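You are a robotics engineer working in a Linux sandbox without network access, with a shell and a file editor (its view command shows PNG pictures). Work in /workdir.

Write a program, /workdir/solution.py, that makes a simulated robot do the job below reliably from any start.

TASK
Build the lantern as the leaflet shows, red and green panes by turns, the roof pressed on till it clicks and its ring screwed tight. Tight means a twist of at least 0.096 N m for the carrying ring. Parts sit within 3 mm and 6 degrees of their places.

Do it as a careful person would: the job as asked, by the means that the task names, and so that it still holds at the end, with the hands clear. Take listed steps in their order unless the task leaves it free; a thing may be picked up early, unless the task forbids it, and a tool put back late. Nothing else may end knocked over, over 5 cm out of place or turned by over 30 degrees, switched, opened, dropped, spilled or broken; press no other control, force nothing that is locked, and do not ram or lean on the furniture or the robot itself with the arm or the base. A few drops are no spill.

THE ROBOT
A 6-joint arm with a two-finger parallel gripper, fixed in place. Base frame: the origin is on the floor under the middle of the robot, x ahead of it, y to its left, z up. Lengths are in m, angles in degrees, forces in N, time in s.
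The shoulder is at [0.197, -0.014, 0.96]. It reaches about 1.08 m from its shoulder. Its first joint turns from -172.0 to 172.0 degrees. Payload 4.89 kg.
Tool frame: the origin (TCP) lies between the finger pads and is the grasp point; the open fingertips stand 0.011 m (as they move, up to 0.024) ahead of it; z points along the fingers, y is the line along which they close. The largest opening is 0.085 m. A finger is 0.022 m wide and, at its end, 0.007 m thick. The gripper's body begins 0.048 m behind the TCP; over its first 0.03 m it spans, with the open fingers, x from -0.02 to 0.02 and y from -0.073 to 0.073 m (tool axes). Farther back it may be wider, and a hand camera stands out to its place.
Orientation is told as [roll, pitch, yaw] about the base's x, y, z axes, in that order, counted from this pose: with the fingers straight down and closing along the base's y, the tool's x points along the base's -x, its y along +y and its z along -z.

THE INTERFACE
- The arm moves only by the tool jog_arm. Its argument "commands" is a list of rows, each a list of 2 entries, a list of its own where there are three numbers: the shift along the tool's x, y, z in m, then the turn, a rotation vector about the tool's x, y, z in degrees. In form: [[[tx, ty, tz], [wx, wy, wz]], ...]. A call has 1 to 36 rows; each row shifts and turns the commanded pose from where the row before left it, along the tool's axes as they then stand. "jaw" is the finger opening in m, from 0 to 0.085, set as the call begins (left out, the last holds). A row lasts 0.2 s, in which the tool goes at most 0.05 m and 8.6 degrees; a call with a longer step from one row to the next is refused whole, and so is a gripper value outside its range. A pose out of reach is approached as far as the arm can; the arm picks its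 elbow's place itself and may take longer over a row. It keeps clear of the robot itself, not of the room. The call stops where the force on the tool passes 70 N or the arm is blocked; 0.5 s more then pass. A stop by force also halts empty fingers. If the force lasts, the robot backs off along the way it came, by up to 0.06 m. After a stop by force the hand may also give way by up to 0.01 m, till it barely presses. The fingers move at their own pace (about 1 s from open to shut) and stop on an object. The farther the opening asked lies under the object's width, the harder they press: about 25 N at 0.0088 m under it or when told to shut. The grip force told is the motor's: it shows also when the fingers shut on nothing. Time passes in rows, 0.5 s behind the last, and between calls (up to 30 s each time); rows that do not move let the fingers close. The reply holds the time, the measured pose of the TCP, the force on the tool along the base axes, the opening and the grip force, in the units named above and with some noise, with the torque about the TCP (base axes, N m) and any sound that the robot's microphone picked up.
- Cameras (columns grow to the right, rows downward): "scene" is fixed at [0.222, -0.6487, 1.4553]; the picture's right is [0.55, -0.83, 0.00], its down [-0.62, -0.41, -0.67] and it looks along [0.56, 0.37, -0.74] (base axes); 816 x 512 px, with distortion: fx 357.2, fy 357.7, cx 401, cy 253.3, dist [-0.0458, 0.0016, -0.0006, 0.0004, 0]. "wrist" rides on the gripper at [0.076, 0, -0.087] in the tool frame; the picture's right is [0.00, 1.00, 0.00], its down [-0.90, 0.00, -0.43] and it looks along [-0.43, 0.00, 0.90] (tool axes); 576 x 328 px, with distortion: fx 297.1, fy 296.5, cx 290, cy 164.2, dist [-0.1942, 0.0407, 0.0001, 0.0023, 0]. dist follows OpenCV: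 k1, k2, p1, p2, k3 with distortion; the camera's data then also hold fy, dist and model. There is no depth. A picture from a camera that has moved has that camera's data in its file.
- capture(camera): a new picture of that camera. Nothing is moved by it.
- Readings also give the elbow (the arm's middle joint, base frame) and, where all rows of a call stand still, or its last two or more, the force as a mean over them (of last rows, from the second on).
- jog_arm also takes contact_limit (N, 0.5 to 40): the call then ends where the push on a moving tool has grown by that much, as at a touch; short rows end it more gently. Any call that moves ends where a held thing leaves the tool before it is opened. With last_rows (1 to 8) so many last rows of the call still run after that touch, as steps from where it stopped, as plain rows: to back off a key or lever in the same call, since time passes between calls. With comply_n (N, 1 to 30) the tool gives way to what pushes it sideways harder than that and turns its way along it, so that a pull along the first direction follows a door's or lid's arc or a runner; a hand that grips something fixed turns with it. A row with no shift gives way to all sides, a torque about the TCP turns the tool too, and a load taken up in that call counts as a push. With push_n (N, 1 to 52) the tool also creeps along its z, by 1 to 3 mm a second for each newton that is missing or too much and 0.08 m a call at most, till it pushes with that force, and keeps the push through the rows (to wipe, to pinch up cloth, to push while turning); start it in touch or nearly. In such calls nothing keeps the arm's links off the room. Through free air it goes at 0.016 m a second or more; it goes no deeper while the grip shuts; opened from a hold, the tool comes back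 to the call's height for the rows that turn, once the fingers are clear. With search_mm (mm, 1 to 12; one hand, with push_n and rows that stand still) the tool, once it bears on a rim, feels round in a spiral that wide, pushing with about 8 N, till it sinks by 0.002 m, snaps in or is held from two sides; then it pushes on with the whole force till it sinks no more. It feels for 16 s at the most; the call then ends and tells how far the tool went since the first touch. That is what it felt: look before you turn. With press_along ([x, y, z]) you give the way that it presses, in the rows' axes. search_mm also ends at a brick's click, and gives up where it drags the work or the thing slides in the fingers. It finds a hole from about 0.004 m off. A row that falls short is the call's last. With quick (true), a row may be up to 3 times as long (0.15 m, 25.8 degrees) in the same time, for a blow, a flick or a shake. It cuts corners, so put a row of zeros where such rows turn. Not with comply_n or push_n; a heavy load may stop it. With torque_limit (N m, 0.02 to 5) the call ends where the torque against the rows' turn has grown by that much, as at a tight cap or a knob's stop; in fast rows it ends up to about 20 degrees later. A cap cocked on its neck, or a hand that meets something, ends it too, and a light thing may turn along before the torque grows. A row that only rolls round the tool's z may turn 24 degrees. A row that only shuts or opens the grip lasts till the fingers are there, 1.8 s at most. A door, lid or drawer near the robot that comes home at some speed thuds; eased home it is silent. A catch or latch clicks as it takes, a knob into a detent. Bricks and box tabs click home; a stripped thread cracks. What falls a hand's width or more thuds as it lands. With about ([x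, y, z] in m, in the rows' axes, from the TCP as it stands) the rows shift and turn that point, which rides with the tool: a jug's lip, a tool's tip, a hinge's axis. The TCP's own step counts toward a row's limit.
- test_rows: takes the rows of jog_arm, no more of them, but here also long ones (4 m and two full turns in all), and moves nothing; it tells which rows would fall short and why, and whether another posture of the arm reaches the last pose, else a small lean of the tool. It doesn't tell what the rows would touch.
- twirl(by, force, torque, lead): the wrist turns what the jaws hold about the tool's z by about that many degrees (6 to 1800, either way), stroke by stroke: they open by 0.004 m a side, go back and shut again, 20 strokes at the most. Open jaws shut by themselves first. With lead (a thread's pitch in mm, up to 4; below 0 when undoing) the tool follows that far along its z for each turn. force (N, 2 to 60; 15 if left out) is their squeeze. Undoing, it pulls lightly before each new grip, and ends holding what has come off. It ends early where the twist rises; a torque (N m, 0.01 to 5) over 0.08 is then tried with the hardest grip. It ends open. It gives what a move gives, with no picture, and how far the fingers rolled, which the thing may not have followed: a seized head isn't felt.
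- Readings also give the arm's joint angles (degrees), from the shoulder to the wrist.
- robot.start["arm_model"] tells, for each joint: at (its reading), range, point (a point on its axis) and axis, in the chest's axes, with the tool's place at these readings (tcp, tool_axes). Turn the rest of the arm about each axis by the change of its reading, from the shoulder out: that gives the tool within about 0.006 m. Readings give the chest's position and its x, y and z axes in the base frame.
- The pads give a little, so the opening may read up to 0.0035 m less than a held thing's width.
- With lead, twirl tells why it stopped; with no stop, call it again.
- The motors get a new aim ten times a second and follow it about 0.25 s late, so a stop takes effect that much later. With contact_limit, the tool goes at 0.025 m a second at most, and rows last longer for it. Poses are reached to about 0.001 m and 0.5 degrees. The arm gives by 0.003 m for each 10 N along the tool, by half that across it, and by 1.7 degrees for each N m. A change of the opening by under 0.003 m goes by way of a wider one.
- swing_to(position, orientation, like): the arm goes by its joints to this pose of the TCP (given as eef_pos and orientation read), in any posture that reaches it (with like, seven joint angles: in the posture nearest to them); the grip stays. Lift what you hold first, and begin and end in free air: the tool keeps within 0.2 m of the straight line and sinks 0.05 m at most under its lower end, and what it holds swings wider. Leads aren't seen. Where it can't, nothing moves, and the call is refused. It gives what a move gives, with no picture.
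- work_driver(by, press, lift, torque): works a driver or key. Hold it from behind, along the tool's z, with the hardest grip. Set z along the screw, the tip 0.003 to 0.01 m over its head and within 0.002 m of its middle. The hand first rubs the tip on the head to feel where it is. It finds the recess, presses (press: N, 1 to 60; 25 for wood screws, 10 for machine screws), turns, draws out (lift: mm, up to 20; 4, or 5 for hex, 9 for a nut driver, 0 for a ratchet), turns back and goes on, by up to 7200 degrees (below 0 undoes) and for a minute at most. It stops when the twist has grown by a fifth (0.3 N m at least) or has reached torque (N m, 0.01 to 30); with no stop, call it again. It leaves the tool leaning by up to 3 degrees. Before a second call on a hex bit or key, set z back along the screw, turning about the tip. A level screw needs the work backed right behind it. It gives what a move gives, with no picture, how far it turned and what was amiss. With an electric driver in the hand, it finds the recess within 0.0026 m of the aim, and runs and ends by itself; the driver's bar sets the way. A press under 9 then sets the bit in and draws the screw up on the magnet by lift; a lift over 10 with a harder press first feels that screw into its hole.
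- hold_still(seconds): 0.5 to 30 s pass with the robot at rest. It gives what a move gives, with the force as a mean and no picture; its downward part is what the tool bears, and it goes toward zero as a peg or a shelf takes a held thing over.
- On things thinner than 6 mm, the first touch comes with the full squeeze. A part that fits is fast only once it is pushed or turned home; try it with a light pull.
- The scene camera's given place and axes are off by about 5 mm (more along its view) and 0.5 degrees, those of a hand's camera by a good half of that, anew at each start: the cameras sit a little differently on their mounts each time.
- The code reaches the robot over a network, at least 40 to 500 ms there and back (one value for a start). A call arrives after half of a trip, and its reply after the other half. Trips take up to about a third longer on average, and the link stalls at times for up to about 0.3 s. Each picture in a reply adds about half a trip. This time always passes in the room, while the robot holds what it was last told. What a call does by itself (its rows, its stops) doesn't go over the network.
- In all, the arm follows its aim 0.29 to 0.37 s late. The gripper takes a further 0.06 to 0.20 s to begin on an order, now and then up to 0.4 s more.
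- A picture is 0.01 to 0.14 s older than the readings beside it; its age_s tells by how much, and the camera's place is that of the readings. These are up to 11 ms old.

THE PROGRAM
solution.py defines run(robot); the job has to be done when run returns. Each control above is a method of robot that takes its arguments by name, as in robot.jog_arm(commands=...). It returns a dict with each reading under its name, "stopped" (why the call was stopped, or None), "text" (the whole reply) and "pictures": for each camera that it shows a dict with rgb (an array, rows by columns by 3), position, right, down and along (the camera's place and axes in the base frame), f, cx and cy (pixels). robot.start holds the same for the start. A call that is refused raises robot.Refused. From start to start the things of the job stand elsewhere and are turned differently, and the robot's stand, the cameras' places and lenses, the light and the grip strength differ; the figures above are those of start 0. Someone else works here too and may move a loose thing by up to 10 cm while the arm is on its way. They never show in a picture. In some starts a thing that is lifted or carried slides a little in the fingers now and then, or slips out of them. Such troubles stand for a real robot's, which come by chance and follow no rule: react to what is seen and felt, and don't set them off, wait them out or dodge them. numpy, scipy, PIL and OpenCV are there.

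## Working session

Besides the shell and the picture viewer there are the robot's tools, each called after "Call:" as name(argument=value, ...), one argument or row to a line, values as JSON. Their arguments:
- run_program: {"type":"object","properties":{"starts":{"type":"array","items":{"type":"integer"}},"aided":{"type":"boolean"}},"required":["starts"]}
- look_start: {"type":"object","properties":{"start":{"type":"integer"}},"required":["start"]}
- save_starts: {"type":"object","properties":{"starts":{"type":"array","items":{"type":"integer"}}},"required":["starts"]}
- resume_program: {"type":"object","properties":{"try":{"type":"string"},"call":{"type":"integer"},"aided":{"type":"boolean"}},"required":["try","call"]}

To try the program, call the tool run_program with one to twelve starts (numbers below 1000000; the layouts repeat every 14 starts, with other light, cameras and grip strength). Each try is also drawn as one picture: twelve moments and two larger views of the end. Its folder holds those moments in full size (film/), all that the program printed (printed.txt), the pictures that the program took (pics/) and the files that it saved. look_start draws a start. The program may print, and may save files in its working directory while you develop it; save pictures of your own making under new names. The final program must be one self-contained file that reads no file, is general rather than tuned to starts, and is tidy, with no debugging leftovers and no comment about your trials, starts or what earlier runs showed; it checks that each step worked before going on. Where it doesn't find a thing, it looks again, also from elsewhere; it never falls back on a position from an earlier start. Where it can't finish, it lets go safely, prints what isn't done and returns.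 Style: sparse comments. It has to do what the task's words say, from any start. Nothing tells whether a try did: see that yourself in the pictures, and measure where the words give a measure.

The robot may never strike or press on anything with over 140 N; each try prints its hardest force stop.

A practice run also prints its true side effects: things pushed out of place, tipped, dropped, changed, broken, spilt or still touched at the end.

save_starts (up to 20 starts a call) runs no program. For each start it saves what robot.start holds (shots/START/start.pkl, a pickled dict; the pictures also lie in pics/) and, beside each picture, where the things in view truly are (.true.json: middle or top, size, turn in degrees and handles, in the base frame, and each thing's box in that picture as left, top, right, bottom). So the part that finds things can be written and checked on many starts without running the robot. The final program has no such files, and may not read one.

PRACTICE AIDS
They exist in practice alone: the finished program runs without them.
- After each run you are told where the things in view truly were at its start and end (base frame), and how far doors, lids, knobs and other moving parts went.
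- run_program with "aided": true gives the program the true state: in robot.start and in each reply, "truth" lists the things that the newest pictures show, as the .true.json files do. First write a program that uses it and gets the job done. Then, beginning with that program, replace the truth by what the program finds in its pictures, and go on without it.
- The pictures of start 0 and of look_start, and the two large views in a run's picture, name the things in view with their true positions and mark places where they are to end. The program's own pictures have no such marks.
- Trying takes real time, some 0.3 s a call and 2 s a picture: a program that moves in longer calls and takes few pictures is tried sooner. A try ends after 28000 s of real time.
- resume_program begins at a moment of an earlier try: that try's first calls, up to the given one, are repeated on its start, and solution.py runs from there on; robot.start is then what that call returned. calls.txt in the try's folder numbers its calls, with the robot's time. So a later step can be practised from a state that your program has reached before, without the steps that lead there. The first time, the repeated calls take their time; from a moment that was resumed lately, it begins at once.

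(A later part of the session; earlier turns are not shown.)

```bash
cd /workdir; ls; ls runs; wc -l src/*.py; cat src/p1_geom.py
```

```text
dev
pics
runs
shots
solution.py
src
start0
v
002_start0
003_start0
004_start0
005_start0
006_start0
007_start0
008_start0
009_start0
010_start0
011_start1
011_start10
011_start2
011_start3
011_start6
011_start7
  162 src/p1_geom.py
  340 src/p2_vision.py
  192 src/p3_arm.py
  542 src/p4_job.py
 1236 total
"""Builds the lantern: cup, tea light, red panes, green panes, bands, roof, ring.

Lengths are in mm and angles in degrees; only the class Arm speaks metres.
A pose is a 4 x 4 matrix. A thing's origin lies in the middle of its underside.
"""
import cv2
import numpy as np
from scipy.spatial.transform import Rotation

# Sizes of the kit's parts.
FLOOR, POST_TOP, POST_RADIUS, CHANNEL = 18.0, 110.0, 62.7, 53.65
SHEET_WIDTH, SHEET_THICK, PANE_HEIGHT, BAND_HEIGHT = 53.0, 3.0, 62.0, 28.0
RACK_WIDTH, RACK_LENGTH, RACK_HEIGHT, SLOT_FLOOR = 60.0, 238.0, 16.0, 8.0
SLOTS = np.arange(-100.0, 101.0, 40.0)
CUP_HEIGHT, TEA_HEIGHT, STUD_TOP, PEG_TOP = 50.2, 17.0, 73.5, 28.0
TEA_SEAT, ROOF_SEAT, RING_START, RING_PITCH = 61.0, 102.0, 172.4, 1.0

UP = np.array([0.0, 0.0, 1.0])


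class Trouble(Exception):
    """A step can't be finished."""


class Lost(Trouble):
    """The part is not where it was thought to be: not in the hand, or not in its place."""


def wrap(angle, period=360.0, near=0.0):
    return (angle - near + period / 2) % period - period / 2 + near


def heading(vector):
    return np.degrees(np.arctan2(vector[1], vector[0]))


def towards(angle):
    return np.array([np.cos(np.radians(angle)), np.sin(np.radians(angle)), 0.0])


def pose(place=(0, 0, 0), turn=(0, 0, 0)):
    result = np.eye(4)
    result[:3, :3] = Rotation.from_rotvec(np.radians(turn)).as_matrix()
    result[:3, 3] = place
    return result


def standing(place, yaw=0.0):
    return pose(place, (0, 0, yaw))


def tool_pose(place, yaw, lean=0.0):
    """Fingers down, then leaned towards the heading yaw; the camera looks that way too."""
    return standing(place, yaw) @ pose(turn=(0, 180 - lean, 0))


def raised(frame, height):
    return pose(UP * height) @ frame


def at(frame):
    return frame[:3, 3]


def yaw_of(frame):
    return heading(frame[:3, 1]) - 90


def turn_between(first, second):
    return np.degrees(Rotation.from_matrix(first[:3, :3].T @ second[:3, :3]).as_rotvec())


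def apply(frame, points):
    return np.asarray(points) @ frame[:3, :3].T + at(frame)


def inverse(frame):
    return np.linalg.inv(frame)


def length(vector):
    return np.linalg.norm(vector, axis=-1)


def lathe(profile, sides=36):
    angles = np.radians(30 + np.arange(sides) * 360 / sides)
    stretch = 1 / np.cos(np.pi / sides)
    return np.array([[r * stretch * np.cos(a), r * stretch * np.sin(a), z]
                     for r, z in profile for a in angles])


def box(xs, ys, zs):
    return np.array([[x, y, z] for x in xs for y in ys for z in zs], float)


def prism(half_width, section):
    return np.array([[x, y, z] for x in (-half_width, half_width) for y, z in section], float)


def hoop(radius, wire, height, pieces=18):
    a, b = np.meshgrid(np.linspace(0, 2 * np.pi, pieces + 1), np.arange(10) * np.pi / 5, indexing="ij")
    out = radius + wire * np.cos(b)
    rings = np.stack([out * np.cos(a), wire * np.sin(b), height + out * np.sin(a)], -1)
    return [rings[i:i + 2].reshape(-1, 3) for i in range(pieces)]


def base_shape():
    parts = [lathe([(64.5, 10.5), (64.5, 14.5), (62.2, 16.8)], 6)]
    for side in range(6):
        spin = standing((0, 0, 0), 60 * side)
        for sign in (1, -1):
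            parts.append(apply(spin, box((50.0, 57.3), (23 * sign, 29.1 * sign), (16.8, POST_TOP))))
        parts.append(apply(spin, lathe([(2.9, 16.8), (2.9, POST_TOP)], 12) + towards(30) * POST_RADIUS))
    return parts


def slabs(width, depth, height, across=1, along=1):
    """A box, cut into smaller ones."""
    xs, ys = np.linspace(-width / 2, width / 2, across + 1), np.linspace(-depth / 2, depth / 2, along + 1)
    return [box(xs[i:i + 2], ys[j:j + 2], (0, height)) for i in range(across) for j in range(along)]


def racked_shape(height):
    return [slabs(SHEET_WIDTH, SHEET_THICK, height)[0] + (0, y, SLOT_FLOOR) for y in SLOTS]


def placed(frame, shape):
    return [apply(frame, part) for part in shape]


# A shape is a list of convex parts.
SHEETS = {"red": PANE_HEIGHT, "green": PANE_HEIGHT, "band": BAND_HEIGHT}
SHAPES = {
    "base": base_shape(),
    "roof": [lathe([(62.6, 0), (62.6, 11.1), (54.5, 15.6)], 6),
             lathe([(54.5, 15.6), (42.8, 32.7), (27.9, 44.8), (12.2, 51)], 6),
             lathe([(12.2, 40), (12.2, 64.5)]), lathe([(2.2, 50), (2.2, STUD_TOP)], 12)],
    "cup": [lathe([(15.8, 0), (15.8, 1.4), (7.1, 8.5)]), lathe([(7.1, 5), (7.1, 40)]),
            lathe([(7.1, 32.8), (22.2, 42.6), (22.2, CUP_HEIGHT)])],
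    "ring": [lathe([(10.15, 0), (10.15, 3.1), (7.3, 5.7)], 24),
             lathe([(7.3, 3), (7.3, 13.4), (3, 16.4)], 24)] + hoop(14.9, 2.63, 31),
    "tea": [lathe([(19, TEA_HEIGHT - 0.01), (19, TEA_HEIGHT)])],
    "rack": slabs(RACK_WIDTH, RACK_LENGTH, RACK_HEIGHT),
    **{kind: slabs(SHEET_WIDTH, SHEET_THICK, height) for kind, height in SHEETS.items()},
}
BULK = {**SHAPES, "rack": slabs(RACK_WIDTH - 6, RACK_LENGTH + 30, RACK_HEIGHT, 3, 14),
        **{kind: slabs(SHEET_WIDTH, SHEET_THICK, height, 8) for kind, height in SHEETS.items()}}
PERIOD = {"base": 60, "roof": 60, "ring": 180, "rack": 180}


def fingertip(opening):
    """How far the fingertips stand ahead of the TCP."""
    return 24 - 57.15 + np.sqrt(57.15 ** 2 - (opening / 2 - 5.5) ** 2)


def finger_shape(opening):
    y, z = opening / 2, fingertip(opening)
    finger = [prism(11, [(y, z), (y + 7, z), (y + 7.5, z - 37), (y, z - 37)]),
              prism(7.5, [(y + 7, z - 3), (y + 14, z - 16), (y + 15, z - 37), (y + 7, z - 37)]),
              prism(13.5, [(y + 1, z - 37), (y + 16, z - 33), (y + 31, z - 48), (y + 1, z - 50)]),
              prism(19.5, [(y + 1, z - 41), (y + 10, z - 38), (y + 31, z - 50), (66, -72), (66, -90), (7, -90)])]
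    return finger + [part * (1, -1, 1) for part in finger]
```

```bash
cd /workdir; cat src/p3_arm.py
```

```text
# The arm's links.
PAN_AXIS, UPPER_ARM, FOREARM, SIDESTEP, WRIST, HAND = np.array([60.0, 0.0, 960.0]), 425, 392, 134, 100, 242
STRETCH, ROLL_LIMIT = 812, 170
STILL = [[0, 0, 0], [0, 0, 0]]


def radius(place):
    return length(np.asarray(place)[..., :2] - PAN_AXIS[:2])


def bearing(place):
    return heading(np.asarray(place)[:2] - PAN_AXIS[:2])


def polar(distance, angle, z):
    return PAN_AXIS * (1, 1, 0) + towards(angle) * distance + UP * z


class Posture:
    """How the arm stands for a pose of the tool."""

    def __init__(self, tool):
        x, z = tool[:3, 0], tool[:3, 2]
        wrist = at(tool) - HAND * z
        self.pan = bearing(wrist) - np.degrees(np.arcsin(SIDESTEP / max(radius(wrist), SIDESTEP)))
        side = towards(self.pan + 90)
        ahead = np.cross(z, side) / length(np.cross(z, side))
        self.roll = np.degrees(np.arctan2(-x @ np.cross(z, ahead), -x @ ahead))
        self.chain = [at(tool) - 150 * z, wrist, wrist - WRIST * ahead, wrist - WRIST * ahead - SIDESTEP * side]
        self.stretch = length(self.chain[-1] - PAN_AXIS)
        self.possible = self.stretch < STRETCH and abs(self.roll) < ROLL_LIMIT

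    def balls(self):
        """The wrist and the forearm as balls: x, y, z, radius."""
        way = (self.chain[-1] - PAN_AXIS) / self.stretch
        along = min((UPPER_ARM ** 2 - FOREARM ** 2 + self.stretch ** 2) / (2 * self.stretch), UPPER_ARM)
        upward = np.cross(way, towards(self.pan + 90))
        chain = self.chain + [PAN_AXIS + way * along + upward * np.sqrt(UPPER_ARM ** 2 - along ** 2)]
        centres = np.vstack([np.linspace(a, b, int(length(b - a) / 25) + 2) for a, b in zip(chain, chain[1:])])
        return np.c_[centres, np.full(len(centres), 46.0)]


def hand_balls(opening):
    """The fingers, the gripper's body and the camera as balls in the tool's frame."""
    points = []
    for part in finger_shape(opening):
        for side in part.reshape(2, -1, 3):
            points += [np.linspace(a, b, int(length(b - a) / 6) + 1, endpoint=False)
                       for a, b in zip(side, np.roll(side, -1, 0))]
    points = np.vstack(points)
    points = np.vstack([points, points[points[:, 0] > 0] * (0, 1, 1)])
    body = [(0, 0, -70, 22), (0, 0, -105, 42), (0, 0, -130, 42), (76, 0, -87, 34), (50, 0, -115, 28)]
    return np.vstack([np.c_[points, np.ones(len(points))], body])


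def columns(parts):
    """Upright cylinders around the parts: x, y, radius, top."""
    return np.array([[*p[:, :2].mean(0), length(p[:, :2] - p[:, :2].mean(0)).max(), p[:, 2].max()] for p in parts])


def clearance(tool, hand, obstacles):
    balls = np.vstack([np.c_[apply(tool, hand[:, :3]), hand[:, 3]], Posture(tool).balls()])
    aside = length(balls[:, None, :2] - obstacles[:, :2]) - obstacles[:, 2]
    above = balls[:, 2:3] - obstacles[:, 3]
    gap = np.where((aside > 0) & (above > 0), np.hypot(aside, above), np.maximum(aside, above))
    return (gap - balls[:, 3:]).min()


def within_reach(tool):
    """The pose, leaned outward as little as the arm needs."""
    axis = towards(bearing(at(tool)) - 90)
    for lean in np.arange(0, 40, 0.5):
        leaned = pose(at(tool), axis * lean) @ pose(-at(tool)) @ tool
        if Posture(leaned).stretch < STRETCH + 1:
            return leaned
    return tool


def waypoints(start, goal, step):
    """Poses along a straight line, with the hand turning the way that its last joint allows."""
    def numbers(tool):
        axis = np.cross(-UP, tool[:3, 2])
        swing = axis * np.degrees(np.arctan2(length(axis), -tool[2, 2])) / max(length(axis), 1e-9)
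        posture = Posture(tool)
        return np.r_[at(tool), swing, wrap(yaw_of(pose(turn=-swing) @ tool), near=posture.pan - posture.roll)]

    first, last = numbers(start), numbers(goal)
    change = last - first
    count = int(np.ceil(max(length(change[:3]) / step, (length(change[3:6]) + abs(change[6])) / 7, 0.01)))
    return [within_reach(pose(v[:3], v[3:6]) @ tool_pose((0, 0, 0), v[6]))
            for v in np.linspace(first, last, count + 1)[1:]]


class Arm:
    def __init__(self, robot):
        self.robot, self.eye, self.sounds = robot, Eye(), []
        self.holding = False
        self.read(robot.start)

    def read(self, reply):
        turn = Rotation.from_euler("xyz", reply["orientation"], degrees=True).as_rotvec()
        self.tool = pose(np.array(reply["eef_pos"]) * 1000, np.degrees(turn)) @ pose(turn=(0, 180, 0))
        self.opening = reply["gripper_width"] * 1000
        self.force = np.array(reply.get("mean force", reply["ft_force"]), float)
        self.twist = -np.array(reply["wrist_torque"], float) @ self.tool[:3, 2]
        self.stopped = reply.get("stopped") or ""
        if reply.get("heard"):
            self.sounds.append(str(reply["heard"]))

    def heard(self, sound):
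        return any(sound in entry for entry in self.sounds)

    def look(self):
        reply = self.robot.capture(camera="wrist")
        self.read(reply)
        return Shot(reply["pictures"]["wrist"], self.tool, self.opening, self.eye)

    def jog(self, rows, opening=None, **options):
        """Runs rows given in mm and degrees. True if something stopped them."""
        if opening is not None:
            options["jaw"] = float(np.clip(opening, 0, 85)) / 1000
        for first in range(0, len(rows), 36):
            commands = [[[float(v) / 1000 for v in shift], [float(v) for v in turn]]
                        for shift, turn in rows[first:first + 36]]
            self.read(self.robot.jog_arm(commands=commands, **options))
            if self.holding and (self.opening < self.holding - 1.5 or "left the tool" in self.stopped):
                self.holding = False
                raise Lost("it slipped out of the fingers")
            if self.stopped:
                return True
        return False

    def follow(self, frames, **options):
        rows = []
        for before, after in zip([self.tool] + frames, frames):
            shift, turn = at(inverse(before) @ after), turn_between(before, after)
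            count = int(max(length(shift) / 49, length(turn) / 8.5)) + 1
            rows += [[pose(turn=-turn * k / count)[:3, :3] @ shift / count, turn / count] for k in range(count)]
        return self.jog(rows, **options)

    def move(self, goal, step=40, **options):
        return self.follow(waypoints(self.tool, goal, step), **options)

    def travel(self, goal, height, opening=None):
        """Up to that height, across, and down to the goal."""
        height = max(height, min(at(self.tool)[2], at(goal)[2]))
        frames, start = [], self.tool
        for stop in (raised(start, max(height - at(start)[2], 0)), raised(goal, max(height - at(goal)[2], 0)), goal):
            if length(at(stop) - at(start)) + length(turn_between(start, stop)) > 1:
                frames += waypoints(start, stop, 30 if self.holding else 42)
                frames.append(frames[-1])
                start = stop
        if self.follow(frames or [goal], opening=opening):
            raise Trouble("the arm was stopped on its way: " + self.stopped)

    def settle(self, goal, ahead=20.0, tolerance=0.45, tries=6):
        """Brings the point so far ahead of the TCP onto that of the goal, by the arm's own readings."""
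        point = np.array([0, 0, ahead])
        if length(at(goal) - at(self.tool)) > 3:
            self.move(goal, 15)
        for _ in range(tries):
            miss, turn = apply(goal, point) - apply(self.tool, point), turn_between(self.tool, goal)
            turn = 0.7 * turn * (length(turn) > 0.45)
            if length(miss[:2]) < tolerance and abs(miss[2]) < 1.2 and not turn.any():
                break
            self.jog([[0.7 * miss @ self.tool[:3, :3] - np.cross(np.radians(turn), point), turn], STILL])

    def feel(self, way, stages, limit):
        """Goes along a way in stages of (distance, step), past light rubbing. True if it met something."""
        origin, ends = at(self.tool), np.cumsum([distance for distance, _ in stages])
        for _ in range(8):
            before = gone = (at(self.tool) - origin) @ way
            rows = []
            while gone < ends[-1] - 0.2:
                step = min(stages[np.searchsorted(ends, gone + 0.1)][1], ends[-1] - gone)
                rows.append([way @ self.tool[:3, :3] * step, (0, 0, 0)])
                gone += step
            if not self.jog(rows, contact_limit=limit):
                return False
            if (at(self.tool) - origin) @ way - before < 0.8:
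                break
        return True

    def grip(self):
        self.jog([STILL] * 3, opening=0)
        return self.opening

    def release(self, opening):
        self.holding = False
        self.jog([STILL] * 2, opening=opening)
```

```bash
cd /workdir; cat src/p2_vision.py
```

```text
class Shot:
    """A picture from the hand camera, with its colours measured against the table's wood."""

    def __init__(self, picture, tool, opening, eye):
        self.eye, self.tool = eye, tool
        self.rgb = picture["rgb"].astype(np.float32)
        self.told = pose(np.array(picture["position"]) * 1000)
        axes = np.array([picture["right"], picture["down"], picture["along"]]).T
        self.told[:3, :3] = Rotation.from_matrix(axes).as_matrix()
        self.focal = np.array([picture["f"], picture["fy"]])
        self.centre = np.array([picture["cx"], picture["cy"]])
        self.dist = np.array(picture["dist"], float)
        self.seen = 1 - self.silhouette(placed(tool, finger_shape(opening)), 4)
        self.layers = None

    @property
    def camera(self):
        return self.told @ self.eye.mount

    def flat(self, points):
        local = apply(inverse(self.camera), points)
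        return local[..., :2] / np.maximum(local[..., 2:], 5.0)

    def bend(self, flat):
        x, y = flat[..., 0], flat[..., 1]
        k1, k2, p1, p2 = self.dist[:4]
        r = np.minimum(x * x + y * y, 2.5)
        gain = 1 + r * (k1 + r * k2)
        bent = np.stack([x * gain + 2 * p1 * x * y + p2 * (r + 2 * x * x),
                         y * gain + p1 * (r + 2 * y * y) + 2 * p2 * x * y], -1)
        return bent * self.focal + self.centre

    def pixel(self, points):
        return self.bend(self.flat(points))

    def silhouette(self, parts, grow=0):
        mask = np.zeros(self.rgb.shape[:2], np.uint8)
        for part in parts:
            hull = cv2.convexHull(np.clip(self.flat(part), -3, 3).astype(np.float32))[:, 0]
            steps = np.linspace(0, 1, 6, endpoint=False)[:, None]
            rim = (hull[:, None] * (1 - steps) + np.roll(hull, -1, 0)[:, None] * steps).reshape(-1, 2)
            cv2.fillPoly(mask, [np.round(self.bend(rim)).astype(np.int32)], 1)
        return cv2.dilate(mask, disc(grow)).astype(np.float32)

    def __getitem__(self, name):
        if self.layers is None:
            self.layers = colour_layers(self.rgb / self.eye.wood)
        return self.layers[name]


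def disc(radius):
    return cv2.getStructuringElement(cv2.MORPH_ELLIPSE, (2 * radius + 1, 2 * radius + 1))


def ramp(value, low, high):
    return np.clip((value - low) / (high - low), 0, 1).astype(np.float32)


def wood_colour(shots):
    pixels = np.vstack([shot.rgb[::4, ::4].reshape(-1, 3) for shot in shots])
    red, green, blue = pixels.T
    brown = (red > 1.15 * green) & (red < 1.7 * green) & (green > 1.08 * blue) & (green < 1.6 * blue)
    wood = pixels[brown & (green > 45)]
    return np.median(wood / wood[:, 1:2], axis=0) * np.median(wood[:, 1])


def filled(mask):
    """The mask with its holes closed."""
    rims = cv2.findContours(mask.astype(np.uint8), cv2.RETR_EXTERNAL, cv2.CHAIN_APPROX_SIMPLE)[0]
    return cv2.drawContours(np.zeros(mask.shape, np.uint8), rims, -1, 1, -1)


def colour_layers(relative):
    red, green, blue = (relative[..., i].astype(np.float32) for i in range(3))
    light = 0.3 * red + 0.7 * green
    yellow = light - blue
    tint, warm = yellow / (light + 0.1), (red - green) / (light + 0.1)
    hue = cv2.GaussianBlur((green - 0.583 * red - 0.417 * blue) / (light + 0.1), (0, 0), 0.8)
    brass = ramp(tint, 0.2, 0.34) * ramp(warm, -0.5, -0.35) * ramp(hue, -0.02, 0.04)
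    near_brass = filled(cv2.morphologyEx((brass > 0.5).astype(np.uint8), cv2.MORPH_CLOSE, disc(5)))
    return {"light": light, "yellow": yellow, "tint": tint, "blue": blue, "hue": hue,
            "brass": np.maximum(brass, near_brass * ramp(light, 1.7, 2.0)),
            "red": ramp(warm, 0.25, 0.45) * ramp(hue, -0.04, -0.1),
            "green": ramp(warm, -0.5, -0.7),
            "glass": np.maximum(ramp(hue, -0.05, -0.1), ramp(hue, 0.09, 0.13) * ramp(warm, -0.25, -0.35)),
            "grey": ramp((blue - red) / (light + 0.1), 0.12, 0.3),
            "white": ramp(blue, 1.9, 2.3) * ramp(tint, -0.1, -0.2),
            "pale": ramp(hue, 0.025, 0.045) * ramp(hue, 0.14, 0.11) * ramp(tint, -0.15, -0.05),
            "wood": ramp(abs(hue), 0.035, 0.02) * ramp(abs(tint), 0.2, 0.14) * ramp(light, 0.35, 0.5)}


class Eye:
    """What all pictures share: the error of the camera's mount and the wood's colour."""

    def __init__(self):
        self.mount, self.wood = np.eye(4), None


def sample(image, pixels):
    table = pixels.reshape(len(pixels) if pixels.ndim > 1 else 1, -1, 2).astype(np.float32)
    values = cv2.remap(image, table, None, cv2.INTER_LINEAR)
    return values.reshape(pixels.shape[:-1] + image.shape[2:])


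class Grid:
    """A level square seen from above; index [i, j] runs along x and y."""

    def __init__(self, centre, half, cell):
        self.cell, self.count = cell, 8 * int(np.ceil(half / cell / 4))
        self.corner = np.array(centre[:2], float) - cell * (self.count - 1) / 2

    def place(self, index):
        return self.corner + np.asarray(index) * self.cell

    def places(self):
        return self.place(np.moveaxis(np.indices((self.count, self.count)), 0, -1))

    def read(self, image, places):
        return sample(image.astype(np.float32), ((np.asarray(places)[..., :2] - self.corner) / self.cell)[..., ::-1])

    def warp(self, shot, image, z):
        nodes = self.place(np.moveaxis(np.indices((self.count // 8,) * 2), 0, -1) * 8 + 3.5)
        pixels = shot.pixel(np.dstack([nodes, np.full(nodes.shape[:2], z)]))
        return sample(image, cv2.resize(pixels.astype(np.float32), None, fx=8, fy=8))

    def views(self, shots, masks, z):
        """Each mask, and where it is valid, laid onto the plane z."""
        laid = np.array([self.warp(s, np.dstack([m * s.seen, s.seen]), z) for s, m in zip(shots, masks)])
        return laid[..., 0], laid[..., 1]

    def share(self, shots, masks, z):
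        """The share of the pictures in which each cell falls into the mask."""
        hits, seen = self.views(shots, masks, z)
        return (hits.sum(0) + 0.05) / (seen.sum(0) + 0.15)


def table_height(grid, shots):
    """The height at which the wood's grain agrees between the pictures."""
    grains = [(cv2.GaussianBlur(s["light"], (0, 0), 2) - cv2.GaussianBlur(s["light"], (0, 0), 8))
              * cv2.erode(s["wood"], disc(6)) for s in shots]

    def agreement(z):
        laid = grid.views(shots, grains, z)[0]
        return (laid.sum(0) ** 2).sum() / (laid ** 2).sum()

    rough = max(np.arange(600.0, 901.0, 15.0), key=agreement)
    return max(rough + np.arange(-9.0, 10.0, 3.0), key=agreement)


def probes(parts, count=260):
    """Points spread through a shape."""
    random = np.random.default_rng(0)
    sizes = np.array([length(np.ptp(part, axis=0)) for part in parts])
    points = []
    for part, size in zip(parts, sizes):
        corners = part[random.integers(len(part), size=(int(np.ceil(count * size / sizes.sum())), 3))]
        mixed = (corners * random.dirichlet([0.6] * 3, len(corners))[..., None]).sum(1)
        points.append(0.9 * mixed + 0.1 * part.mean(0))
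    return np.vstack(points)


def search(grid, shots, masks, points, z, yaws, allowed):
    """Where, and turned how, the points fall best into the masks of all pictures."""
    level = np.round(points[:, 2] / 5).astype(int)
    pad = int(length(points[:, :2]).max() / grid.cell) + 2
    planes = {k: np.pad(grid.share(shots, masks, z + 5 * k), pad) for k in set(level)}
    best = (-1.0, None)
    for yaw in yaws:
        shifts = np.round(apply(standing((0, 0, 0), yaw), points)[:, :2] / grid.cell).astype(int) + pad
        score = sum(planes[k][i:i + grid.count, j:j + grid.count] for k, (i, j) in zip(level, shifts))
        score = cv2.GaussianBlur(score / len(points), (0, 0), 0.8) * allowed
        index = np.unravel_index(score.argmax(), score.shape)
        if score[index] > best[0]:
            best = (float(score[index]), standing([*grid.place(index), z], yaw))
    return best


def outline(shot, parts, blockers=(), gap=3.0):
    """Points on the visible rim of the parts, with the rim's outward direction in the picture."""
    hulls, rim = [], []
    for number, part in enumerate(list(parts) + list(blockers)):
        flat = shot.flat(part) * 300
        order = cv2.convexHull(flat.astype(np.float32), returnPoints=False)[:, 0]
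        corner = flat[order]
        side = np.roll(corner, -1, 0) - corner
        size = length(side) + 1e-9
        normal = np.c_[side[:, 1], -side[:, 0]] / size[:, None]
        hulls.append((normal, (normal * corner).sum(1) + (2 if number >= len(parts) else 0)))
        if number < len(parts) and size.sum() < 5000:
            run = np.r_[0, np.cumsum(size)]
            along = np.arange(gap / 2, run[-1], gap)
            k = np.searchsorted(run, along) - 1
            u = ((along - run[k]) / size[k])[:, None]
            rim.append(np.c_[part[order[k]] * (1 - u) + part[np.roll(order, -1)[k]] * u, normal[k]])
    rim = np.vstack(rim + [np.zeros((0, 5))])
    flat = shot.flat(rim[:, :3]) * 300
    keep = length(flat) < 400
    for step in (0.3, 3.0):
        for normal, offset in hulls:
            keep &= ((flat + rim[:, 3:] * step) @ normal.T - offset).max(1) > 0
    flat, rim = flat[keep] / 300, rim[keep]
    pixels = shot.bend(flat)
    tangent = shot.bend(flat + np.c_[-rim[:, 4], rim[:, 3]] * 1e-3) - pixels
    normal = np.c_[tangent[:, 1], -tangent[:, 0]] / length(tangent)[:, None]
    keep = sample(shot.seen, pixels + 4 * normal) > 0.99 if len(rim) else []
    return rim[keep, :3], pixels[keep], normal[keep]


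def find_edges(shot, pixels, normal, colour, reach):
    """For each rim point, how far outward the colour really ends (nan where that isn't seen)."""
    steps = np.arange(-reach - 3, reach + 3.01, 0.5)
    line = pixels[:, None] + normal[:, None] * steps[:, None]
    beside = np.c_[-normal[:, 1], normal[:, 0]][:, None]
    strength = shot[{"brass": "yellow", "white": "blue", "pale": "pale"}[colour]]
    value = sum(sample(strength, line + beside * k) for k in (-1, 0, 1)) / 3
    drop = value[:, 4:-8] - value[:, 8:-4]
    if colour == "brass":
        tint = sample(shot["tint"], line)
        fits = (tint[:, 2:-10] > 0.25) & (tint[:, 11:-1] < 0.2) & (sample(shot["light"], line)[:, 11:-1] > 0.3)
    else:
        inside = sample(shot[colour], line)
        fits = (inside[:, 1:-11] > 0.5) & (inside[:, 12:] < 0.5)
    fits[:, 1:-1] &= (drop[:, 1:-1] >= drop[:, 2:]) & (drop[:, 1:-1] > drop[:, :-2])
    fits[:, [0, -1]] = False
    score = np.where(fits & (drop > 0.1), np.minimum(drop, 0.3) / (1 + (steps[6:-6] / reach) ** 2), 0)
    rows, k = np.arange(len(score)), np.clip(score.argmax(1), 1, drop.shape[1] - 2)
    before, peak, after = drop[rows, k - 1], drop[rows, k], drop[rows, k + 1]
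    offset = steps[6:-6][k] + 0.25 * (before - after) / np.minimum(before - 2 * peak + after, -1e-6)
    return np.where(score[rows, k] > 0, offset, np.nan)


def refine(shots, shape, frame, spread, colour="brass", reaches=(8, 5, 3, 2, 2),
           pivot=None, blockers=(), calibrate=False):
    """Fits a shape's rim to the pictures. spread: how far it may shift and turn about the pivot's axes.

    Returns the pose and, for each picture, the share of the rim that was found where it should be.
    """
    eye, pivot = shots[0].eye, frame if pivot is None else pivot
    spread = np.r_[spread, np.array([3, 3, 3, 0.4, 0.4, 0.4]) * calibrate].astype(float)
    free, state = np.flatnonzero(spread), np.zeros(12)
    mount = eye.mount

    def moved_by(values):
        eye.mount = mount @ pose(values[6:9], values[9:])
        return pivot @ pose(values[:3], values[3:6]) @ inverse(pivot) @ frame

    for reach in reaches:
        now, marks, support = moved_by(state), [], []
        for shot in shots:
            points, pixels, normal = outline(shot, placed(now, shape), placed(now, blockers))
            offset = find_edges(shot, pixels, normal, colour, reach) if len(points) else np.zeros(0)
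            good = np.isfinite(offset)
            support.append((abs(offset[good]) < 1).sum() / max(len(points), 20))
            marks.append((shot, apply(inverse(now), points[good]), normal[good],
                          (pixels[good] * normal[good]).sum(1) + offset[good]))

        def misfit(values):
            moved = moved_by(values)
            return np.concatenate([(s.pixel(apply(moved, p)) * n).sum(1) - e for s, p, n, e in marks])

        error = misfit(state)
        slope = np.stack([(misfit(state + np.eye(12)[i] * 0.01) - error) / 0.01 for i in free], 1)
        step, stiffness = np.zeros(len(free)), spread[free] ** -2
        for _ in range(6):
            weight = 1 / (1 + ((error + slope @ step) / (0.2 * reach)) ** 2)
            step = np.linalg.solve(slope.T @ (slope * weight[:, None]) + np.diag(stiffness),
                                   -slope.T @ (weight * error) - stiffness * state[free])
        state[free] += step
    return moved_by(state), np.array(support)


def sight_sheet(shot, frame, height, colour, across=0.0, along=6.0, down=0.0):
    """Finds a sheet that is seen edge-on, within so much of the pose. Returns its pose and how plain it is."""
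    def look(image, x, y, z):
        return sample(image, shot.pixel(apply(frame, np.stack(np.broadcast_arrays(x, y, z), -1))))

    half, mask = SHEET_WIDTH / 2, shot[colour]
    span = np.linspace(3 - half, half - 3, 16)
    ys = np.arange(-across, across + 0.1, 0.25)
    strips = look(mask, span, (ys[:, None] + [-2.5, -1, 0, 1, 2.5])[..., None], height).mean(2)
    y = ys[(strips @ [-1, 1, 1, 1, -1] - 0.01 * abs(ys)).argmax()]
    near = half * np.sign(at(inverse(frame) @ shot.camera)[0])
    x, z = np.meshgrid(np.arange(-along, along + 0.1, 0.2), np.arange(-down, down / 5 + 0.1, 0.25))
    tones = np.log(cv2.GaussianBlur(shot.rgb, (0, 0), 0.6) + 12)

    def contrast(first, second):
        return np.sqrt(length(look(tones, *first) - look(tones, *second)))

    top = z + height
    inside = look(mask, x[..., None] + span, y, top[..., None]).mean(2)
    beyond = look(mask, x - near * 1.1, y, top)
    score = (contrast((x - near - 1, y, top), (x - near + 1, y, top))
             + contrast((x + near - 0.8, y, top), (x + near + 0.8, y, top))
             + 0.7 * contrast((x + near, y, z - 2), (x + near, y, z + 2))
             + inside - 0.7 * beyond - 0.02 * abs(x) - 0.005 * abs(z))
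    best = np.unravel_index(score.argmax(), score.shape)
    return frame @ pose((x[best], y, z[best])), float(inside[best] - 0.5 * beyond[best])


def paper_mask(shot):
    """The leaflet: a white patch far larger than a tea light, with its drawings."""
    mask = np.zeros(shot.seen.shape, np.uint8)
    white = (shot["white"] * (1 - shot["brass"]) * shot.seen > 0.5).astype(np.uint8)
    for rim in cv2.findContours(white, cv2.RETR_EXTERNAL, cv2.CHAIN_APPROX_SIMPLE)[0]:
        if cv2.contourArea(cv2.convexHull(rim)) > 1500:
            cv2.fillConvexPoly(mask, cv2.convexHull(rim), 1)
    return cv2.dilate(mask, disc(3)).astype(np.float32)


def largest_patch(mask):
    count, labels, stats, _ = cv2.connectedComponentsWithStats(mask.astype(np.uint8))
    if count < 2:
        return np.zeros(mask.shape, np.uint8)
    return (labels == 1 + stats[1:, cv2.CC_STAT_AREA].argmax()).astype(np.uint8)


class Table:
    """The table's height, its top, and the strip that the leaflet takes up."""

    def __init__(self, shots):
        centre = np.mean([at(shot.tool) for shot in shots], axis=0)
        self.grid = Grid(centre, 620, 3)
        self.z = table_height(Grid(centre, 620, 5), shots)
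        self.chart(shots)

    def chart(self, shots):
        wood = self.grid.views(shots, [np.maximum(s["wood"], s["pale"]) for s in shots], self.z)[0]
        top = largest_patch(cv2.morphologyEx((wood.max(0) > 0.6).astype(np.uint8), cv2.MORPH_OPEN, disc(6)))
        cv2.fillConvexPoly(top, cv2.convexHull(cv2.findNonZero(top)), 1)
        self.leaflet = largest_patch(self.grid.share(shots, [paper_mask(s) for s in shots], self.z) > 0.7)
        self.room = cv2.distanceTransform(top & (1 - self.leaflet), cv2.DIST_L2, 5) * self.grid.cell

    def allows(self, places, margin=6):
        return self.grid.read(self.room, places) > margin

    def leaflet_rim(self):
        rims = cv2.findContours(self.leaflet, cv2.RETR_EXTERNAL, cv2.CHAIN_APPROX_NONE)[0]
        return self.grid.place(np.vstack(rims)[::6, 0, ::-1]) if rims else np.zeros((0, 2))
```

```bash
cd /workdir; sed -n 1,290p src/p4_job.py
```

```text
# Where each part is gripped: height on the part, how far behind the fingertips, opening to come with, width.
GRIPS = {"cup": (46, 13, 62, 43.6), "tea": (13.5, 5, 56, 38.1), "roof": (58, 5.5, 44, 25.5), "ring": (31, 15, 30, 6),
         "red": (52, 10, 16, 2.9), "green": (52, 10, 16, 2.9), "band": (20, 8, 16, 2.9)}
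COLOURS = {"tea": "white", "rack": "pale", "band": "grey", "red": "red", "green": "green"}
SITE_RADIUS = 828
PECKS = [(0, 0), (0, 1.1), (0, -1.1), (1.6, 0), (-1.6, 0), (1.4, 1.8), (-1.4, -1.8), (1.4, -1.8), (-1.4, 1.8),
         (3.2, 0), (-3.2, 0), (0, 3), (0, -3)]


class Thing:
    def __init__(self, kind, frame):
        self.kind, self.frame = kind, frame
        self.hold = None

    @property
    def place(self):
        return at(self.frame)

    def parts(self, shapes=SHAPES):
        return placed(self.frame, shapes[self.kind])


def grasp_pose(point, behind, width, yaw, lean):
    return tool_pose(point, yaw, lean) @ pose((0, 0, behind - fingertip(width)))


def backed(tool, distance):
    return tool @ pose((0, 0, -distance))


def view_pose(target, distance, yaw, slant):
    """The pose from which the camera looks at the target, at that slant from upright."""
    return tool_pose(target, yaw, slant - 25.4) @ pose(-np.array([76 - 0.429 * distance, 0, 0.903 * distance - 87]))


class Job:
    def __init__(self, robot):
        self.arm = Arm(robot)
        self.table = self.base = self.held = None
        self.loose, self.racks, self.built, self.free_slots = [], [], [], []
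        self.cruise = POST_TOP + 25

    # Finding things

    def look(self):
        shot = self.arm.look()
        if self.held:
            shot.seen *= 1 - shot.silhouette(placed(shot.tool @ self.held.hold, SHAPES[self.held.kind]), 6)
        return shot

    def sweep(self, shift=0):
        """Pictures of the whole table."""
        shots = []
        for distance, lean, angles in ((590, 0, (-66, -44, -22, 0)), (760, 6, (-6, -24, -42, -60))):
            for angle in np.add(angles, shift):
                goal = tool_pose(polar(distance, angle, 1130), angle, lean)
                self.arm.travel(goal, 1130, None if self.held else 85)
                shots.append(self.look())
        return shots

    def assembled(self):
        return [part for thing in self.built for part in thing.parts()]

    def fit(self, thing, shots, reaches=(10, 7, 5, 3, 2, 2), spread=6.0, blockers=()):
        """Corrects a standing thing's pose if the pictures bear it out."""
        blockers = self.assembled() if thing is self.base else blockers
        frame, support = refine(shots, SHAPES[thing.kind], thing.frame, (spread, spread, 0, 0, 0, 15 * (thing.kind in PERIOD)),
                                COLOURS.get(thing.kind, "brass"), reaches, blockers=blockers)
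        if np.sort(support)[-2:].mean() < 0.4:
            return False
        thing.frame = frame
        return True

    def detect(self, thing, shots, others, layer=None, shape=None, blockers=()):
        """Searches the whole table for a standing thing, leaving out what the others cover."""
        grid, parts = self.table.grid, [part for other in others for part in other.parts()]
        masks = [shot[layer or COLOURS.get(thing.kind, "brass")] * (1 - shot.silhouette(parts, 3)) for shot in shots]
        allowed = self.table.allows(grid.places())
        period = PERIOD.get(thing.kind, 1)
        yaws = np.arange(0, period, {"rack": 5, "ring": 30}.get(thing.kind, 10))
        for _ in range(4):
            score, frame = search(grid, shots, masks, probes(shape or SHAPES[thing.kind]), self.table.z, yaws, allowed)
            if score < 0.35:
                break
            if thing is self.base and not self.racks:
                frame, _ = refine(shots, SHAPES["base"], frame, (10, 10, 10, 0, 0, 20), calibrate=True)
                self.table.z = at(frame)[2]
            thing.frame = frame
            if self.fit(thing, shots, (8, 5, 3, 2, 2), blockers=blockers):
                return True
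            allowed &= length(grid.places() - at(frame)[:2]) > 30
        return False

    def take_stock(self, shots):
        """Finds every part of the kit; returns the name of the first that it misses."""
        self.arm.eye.mount, self.arm.eye.wood = np.eye(4), wood_colour(shots)
        self.table = Table(shots)
        self.base, self.loose, self.racks = Thing("base", np.eye(4)), [], []
        if not self.detect(self.base, shots, []):
            return "base"
        self.table.chart(shots)
        for kind in ("roof", "cup", "ring", "tea"):
            thing = Thing(kind, np.eye(4))
            if not self.detect(thing, shots, [self.base] + self.loose):
                return kind
            self.loose.append(thing)
        for height in (PANE_HEIGHT, BAND_HEIGHT):
            rack, sheets, glass = Thing("rack", np.eye(4)), racked_shape(height), height == PANE_HEIGHT
            if not self.detect(rack, shots, [self.base] + self.loose + self.racks,
                               "glass" if glass else None, sheets if glass else None, sheets):
                return "rack"
            self.racks.append(rack)
            for y in SLOTS:
                sheet = Thing("band", rack.frame @ pose((0, y, SLOT_FLOOR)))
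                if glass:
                    points = apply(sheet.frame, probes(SHAPES["red"], 60))
                    sheet.kind = max(("red", "green"), key=lambda colour: sum(
                        sample(shot[colour] * shot.seen, shot.pixel(points)).sum() for shot in shots))
                sheet.rack, sheet.slot = rack, y
                self.loose.append(sheet)
        kinds = [thing.kind for thing in self.loose]
        return None if kinds.count("red") == kinds.count("green") == 3 else "three red and three green panes"

    def survey(self):
        for shift in (0, 9, -9):
            self.overview = self.sweep(shift)
            missing = self.take_stock(self.overview)
            if not missing:
                return
        raise Trouble("could not find the " + missing)

    def seek(self, thing):
        """Looks over the table again for a thing that isn't where it was."""
        for shift in (0, 9):
            shots, known = self.sweep(shift), []
            for other in [self.base] + self.loose:
                if other.kind not in SHEETS and not self.fit(other, shots):
                    before = other.frame
                    if not self.detect(other, shots, known):
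                        other.frame = before
                        continue
                known.append(other)
            if thing in known:
                return
        raise Trouble("could not find the " + thing.kind)

    def measure_base(self, calibrate=False):
        """Close views of the base from several sides; they also tell how the camera sits on its mount."""
        for _ in range(3):
            centre, shots = self.base.place + UP * 60, []
            for turn, slant in ((-130, 25), (-60, 45), (0, 20), (60, 45), (130, 25))[::1 if calibrate else 2]:
                goal = view_pose(centre, 230, bearing(centre) + turn, slant)
                goal = within_reach(raised(goal, max(self.safe_height() + 10 - at(goal)[2], 0)))
                self.arm.travel(goal, self.safe_height() + 10, None if self.held else 85)
                shots.append(self.look())
            mount = self.arm.eye.mount
            frame, support = refine(shots, SHAPES["base"], self.base.frame, (10, 10, 10 * calibrate, 0, 0, 20),
                                    reaches=(14, 10, 7, 5, 3, 2, 2), blockers=self.assembled(), calibrate=calibrate)
            if support.min() > 0.3 and support.mean() > 0.5:
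                self.base.frame = frame
                return
            self.arm.eye.mount = mount
            self.seek(self.base)
        raise Trouble("could not measure the base")

    def calibrate(self):
        self.measure_base(calibrate=True)
        rise, self.table.z = self.base.place[2] - self.table.z, self.base.place[2]
        for thing in self.loose + self.racks:
            thing.frame = raised(thing.frame, rise)
        for rack, height in zip(self.racks, (PANE_HEIGHT, BAND_HEIGHT)):
            self.fit(rack, self.overview, blockers=racked_shape(height))
        for thing in self.loose:
            if thing.kind in SHEETS:
                thing.frame = thing.rack.frame @ pose((0, thing.slot, SLOT_FLOOR))
            else:
                self.fit(thing, self.overview)

    # Planning

    def safe_height(self):
        """The TCP's height at which the fingers and what they hold pass over everything."""
        return self.table.z + self.cruise + (at(self.held.hold)[2] if self.held else 24)

    def obstacles(self, *skipped):
        parts = [part for thing in [self.base] + self.loose + self.racks if thing not in skipped for part in thing.parts(BULK)]
        if self.base not in skipped:
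            parts += placed(self.base.frame, self.assembled())
        rim = self.table.leaflet_rim()
        return np.vstack([columns(parts), np.c_[rim, np.tile((8, self.table.z + 280), (len(rim), 1))]])

    def best_grasp(self, point, behind, opening, width, yaws, obstacles, leans=range(0, 57, 4), headroom=45):
        """The most upright grasp within reach that has room; returns its yaw and lean."""
        hand, best = hand_balls(opening), (np.inf, None)
        obstacles = obstacles[length(obstacles[:, :2] - point[:2]) < 600]
        options = [(abs(lean) + 10 * (lean != 0) + 0.04 * abs(wrap(yaw - bearing(point))), yaw, lean)
                   for yaw in yaws for size in leans for lean in {size, -size}]
        for cost, yaw, lean in sorted(options):
            if cost >= best[0]:
                break
            tool = grasp_pose(point, behind, width, yaw, lean)
            if not all(Posture(t).possible for t in (tool, raised(tool, 20), backed(tool, headroom))):
                continue
            lowest = (apply(tool, hand[:, :3])[:, 2] - hand[:, 3]).min() - self.table.z
            room = min(clearance(t, hand, obstacles) for t in (tool, backed(tool, headroom / 2), backed(tool, headroom)))
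            cost += 0.8 * max(12 - room, 0)
            if lowest > 0.5 and room > 1.5 and cost < best[0]:
                best = (cost, (yaw, lean))
        return best[1]

    def plan(self, thing, obstacles=None):
        height, behind, opening, width = GRIPS[thing.kind]
        point = apply(thing.frame, (0, 0, height))
        obstacles = self.obstacles(thing, getattr(thing, "rack", None)) if obstacles is None else obstacles
        if thing.kind in SHEETS or thing.kind == "ring":
            yaws = yaw_of(thing.frame) + np.array([0, 180])
        else:
            yaws = bearing(point) + np.arange(0, 360, 10)
        return self.best_grasp(point, behind, opening, width, yaws, obstacles)

    def free_spots(self, size, obstacles):
        """Places well within reach, with how much room each has beyond that radius."""
        places = self.table.grid.places()[::4, ::4].reshape(-1, 2)
        places = places[(radius(places) > 560) & (radius(places) < SITE_RADIUS - 12) & self.table.allows(places, size + 8)]
        return places, (length(places[:, None] - obstacles[:, :2]) - obstacles[:, 2]).min(1) - size

    # Handling

    def approach(self, tool, opening):
        """From the hover to the grasp, by touch."""
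        self.arm.settle(backed(tool, 22), tolerance=0.6, tries=3)
        if self.arm.feel(tool[:3, 2], [(22, 3)], 5) and length(at(self.arm.tool) - at(tool)) > 4:
            self.arm.move(backed(tool, 45), 15)
            raise Lost("the fingers met something")
        self.arm.settle(tool, tolerance=0.8, tries=2)

    def sight(self, thing):
        """Checks, from just above it, that the thing is where it was; False if it has to be planned anew."""
        shot, before = self.look(), thing.frame
        if thing.kind in SHEETS:
            frame, plain = sight_sheet(shot, before, SHEETS[thing.kind], COLOURS[thing.kind], across=6, along=12)
            if plain < 0.4:
                raise Lost("it isn't in its slot")
            x, y, _ = at(inverse(before) @ frame)
            thing.frame = before @ pose((x, np.clip(y, -2.5, 2.5), 0))
        elif not self.fit(thing, [shot], (16, 12, 8, 5, 3, 2, 2)):
            raise Lost("it isn't where it stood")
        return length(thing.place - at(before)) < 8

    def pick(self, thing):
        """Grips the thing and lifts it; returns the tool's lean."""
        height, behind, opening, width = GRIPS[thing.kind]
        for _ in range(4):
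            choice = self.plan(thing)
            if not choice:
                raise Trouble("no way to grip the " + thing.kind)
            yaw, lean = choice
            tool = grasp_pose(apply(thing.frame, (0, 0, height)), behind, width, yaw, lean)
            self.arm.travel(backed(tool, 45), self.safe_height(), opening)
            if self.sight(thing):
                break
        if thing.kind == "ring":
            yaw = wrap(yaw_of(thing.frame), 180, yaw)
        self.approach(grasp_pose(apply(thing.frame, (0, 0, height)), behind, width, yaw, lean), opening)
        if abs(self.arm.grip() - width) > 1.6:
            self.arm.release(opening)
            self.arm.move(backed(self.arm.tool, 45), 15)
            raise Lost("the fingers shut on the wrong width")
        if thing.kind != "roof":
            thing.frame = standing(thing.place, yaw_of(self.arm.tool))
        thing.hold = inverse(self.arm.tool) @ thing.frame
        thing.hold[1, 3] -= apply(thing.hold, (0, 0, height))[1]
        self.arm.holding, self.held = self.arm.opening, thing
        self.arm.move(raised(self.arm.tool, 20), 5)
        return lean

    def let_go(self):
        thing, self.held = self.held, None
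        self.arm.release(GRIPS[thing.kind][3] + (9 if thing.kind in SHEETS else 12))
        thing.frame = self.arm.tool @ thing.hold

    def held_height(self):
        return at(self.arm.tool @ self.held.hold)[2]

    def lower_into(self, seat, entry, limit=5, slack=1.5):
        """Lowers the held part to its seat through an opening so much higher, pecking around if it catches."""
        arm, hold, found = self.arm, self.held.hold, []
        ahead = length(at(hold))
```

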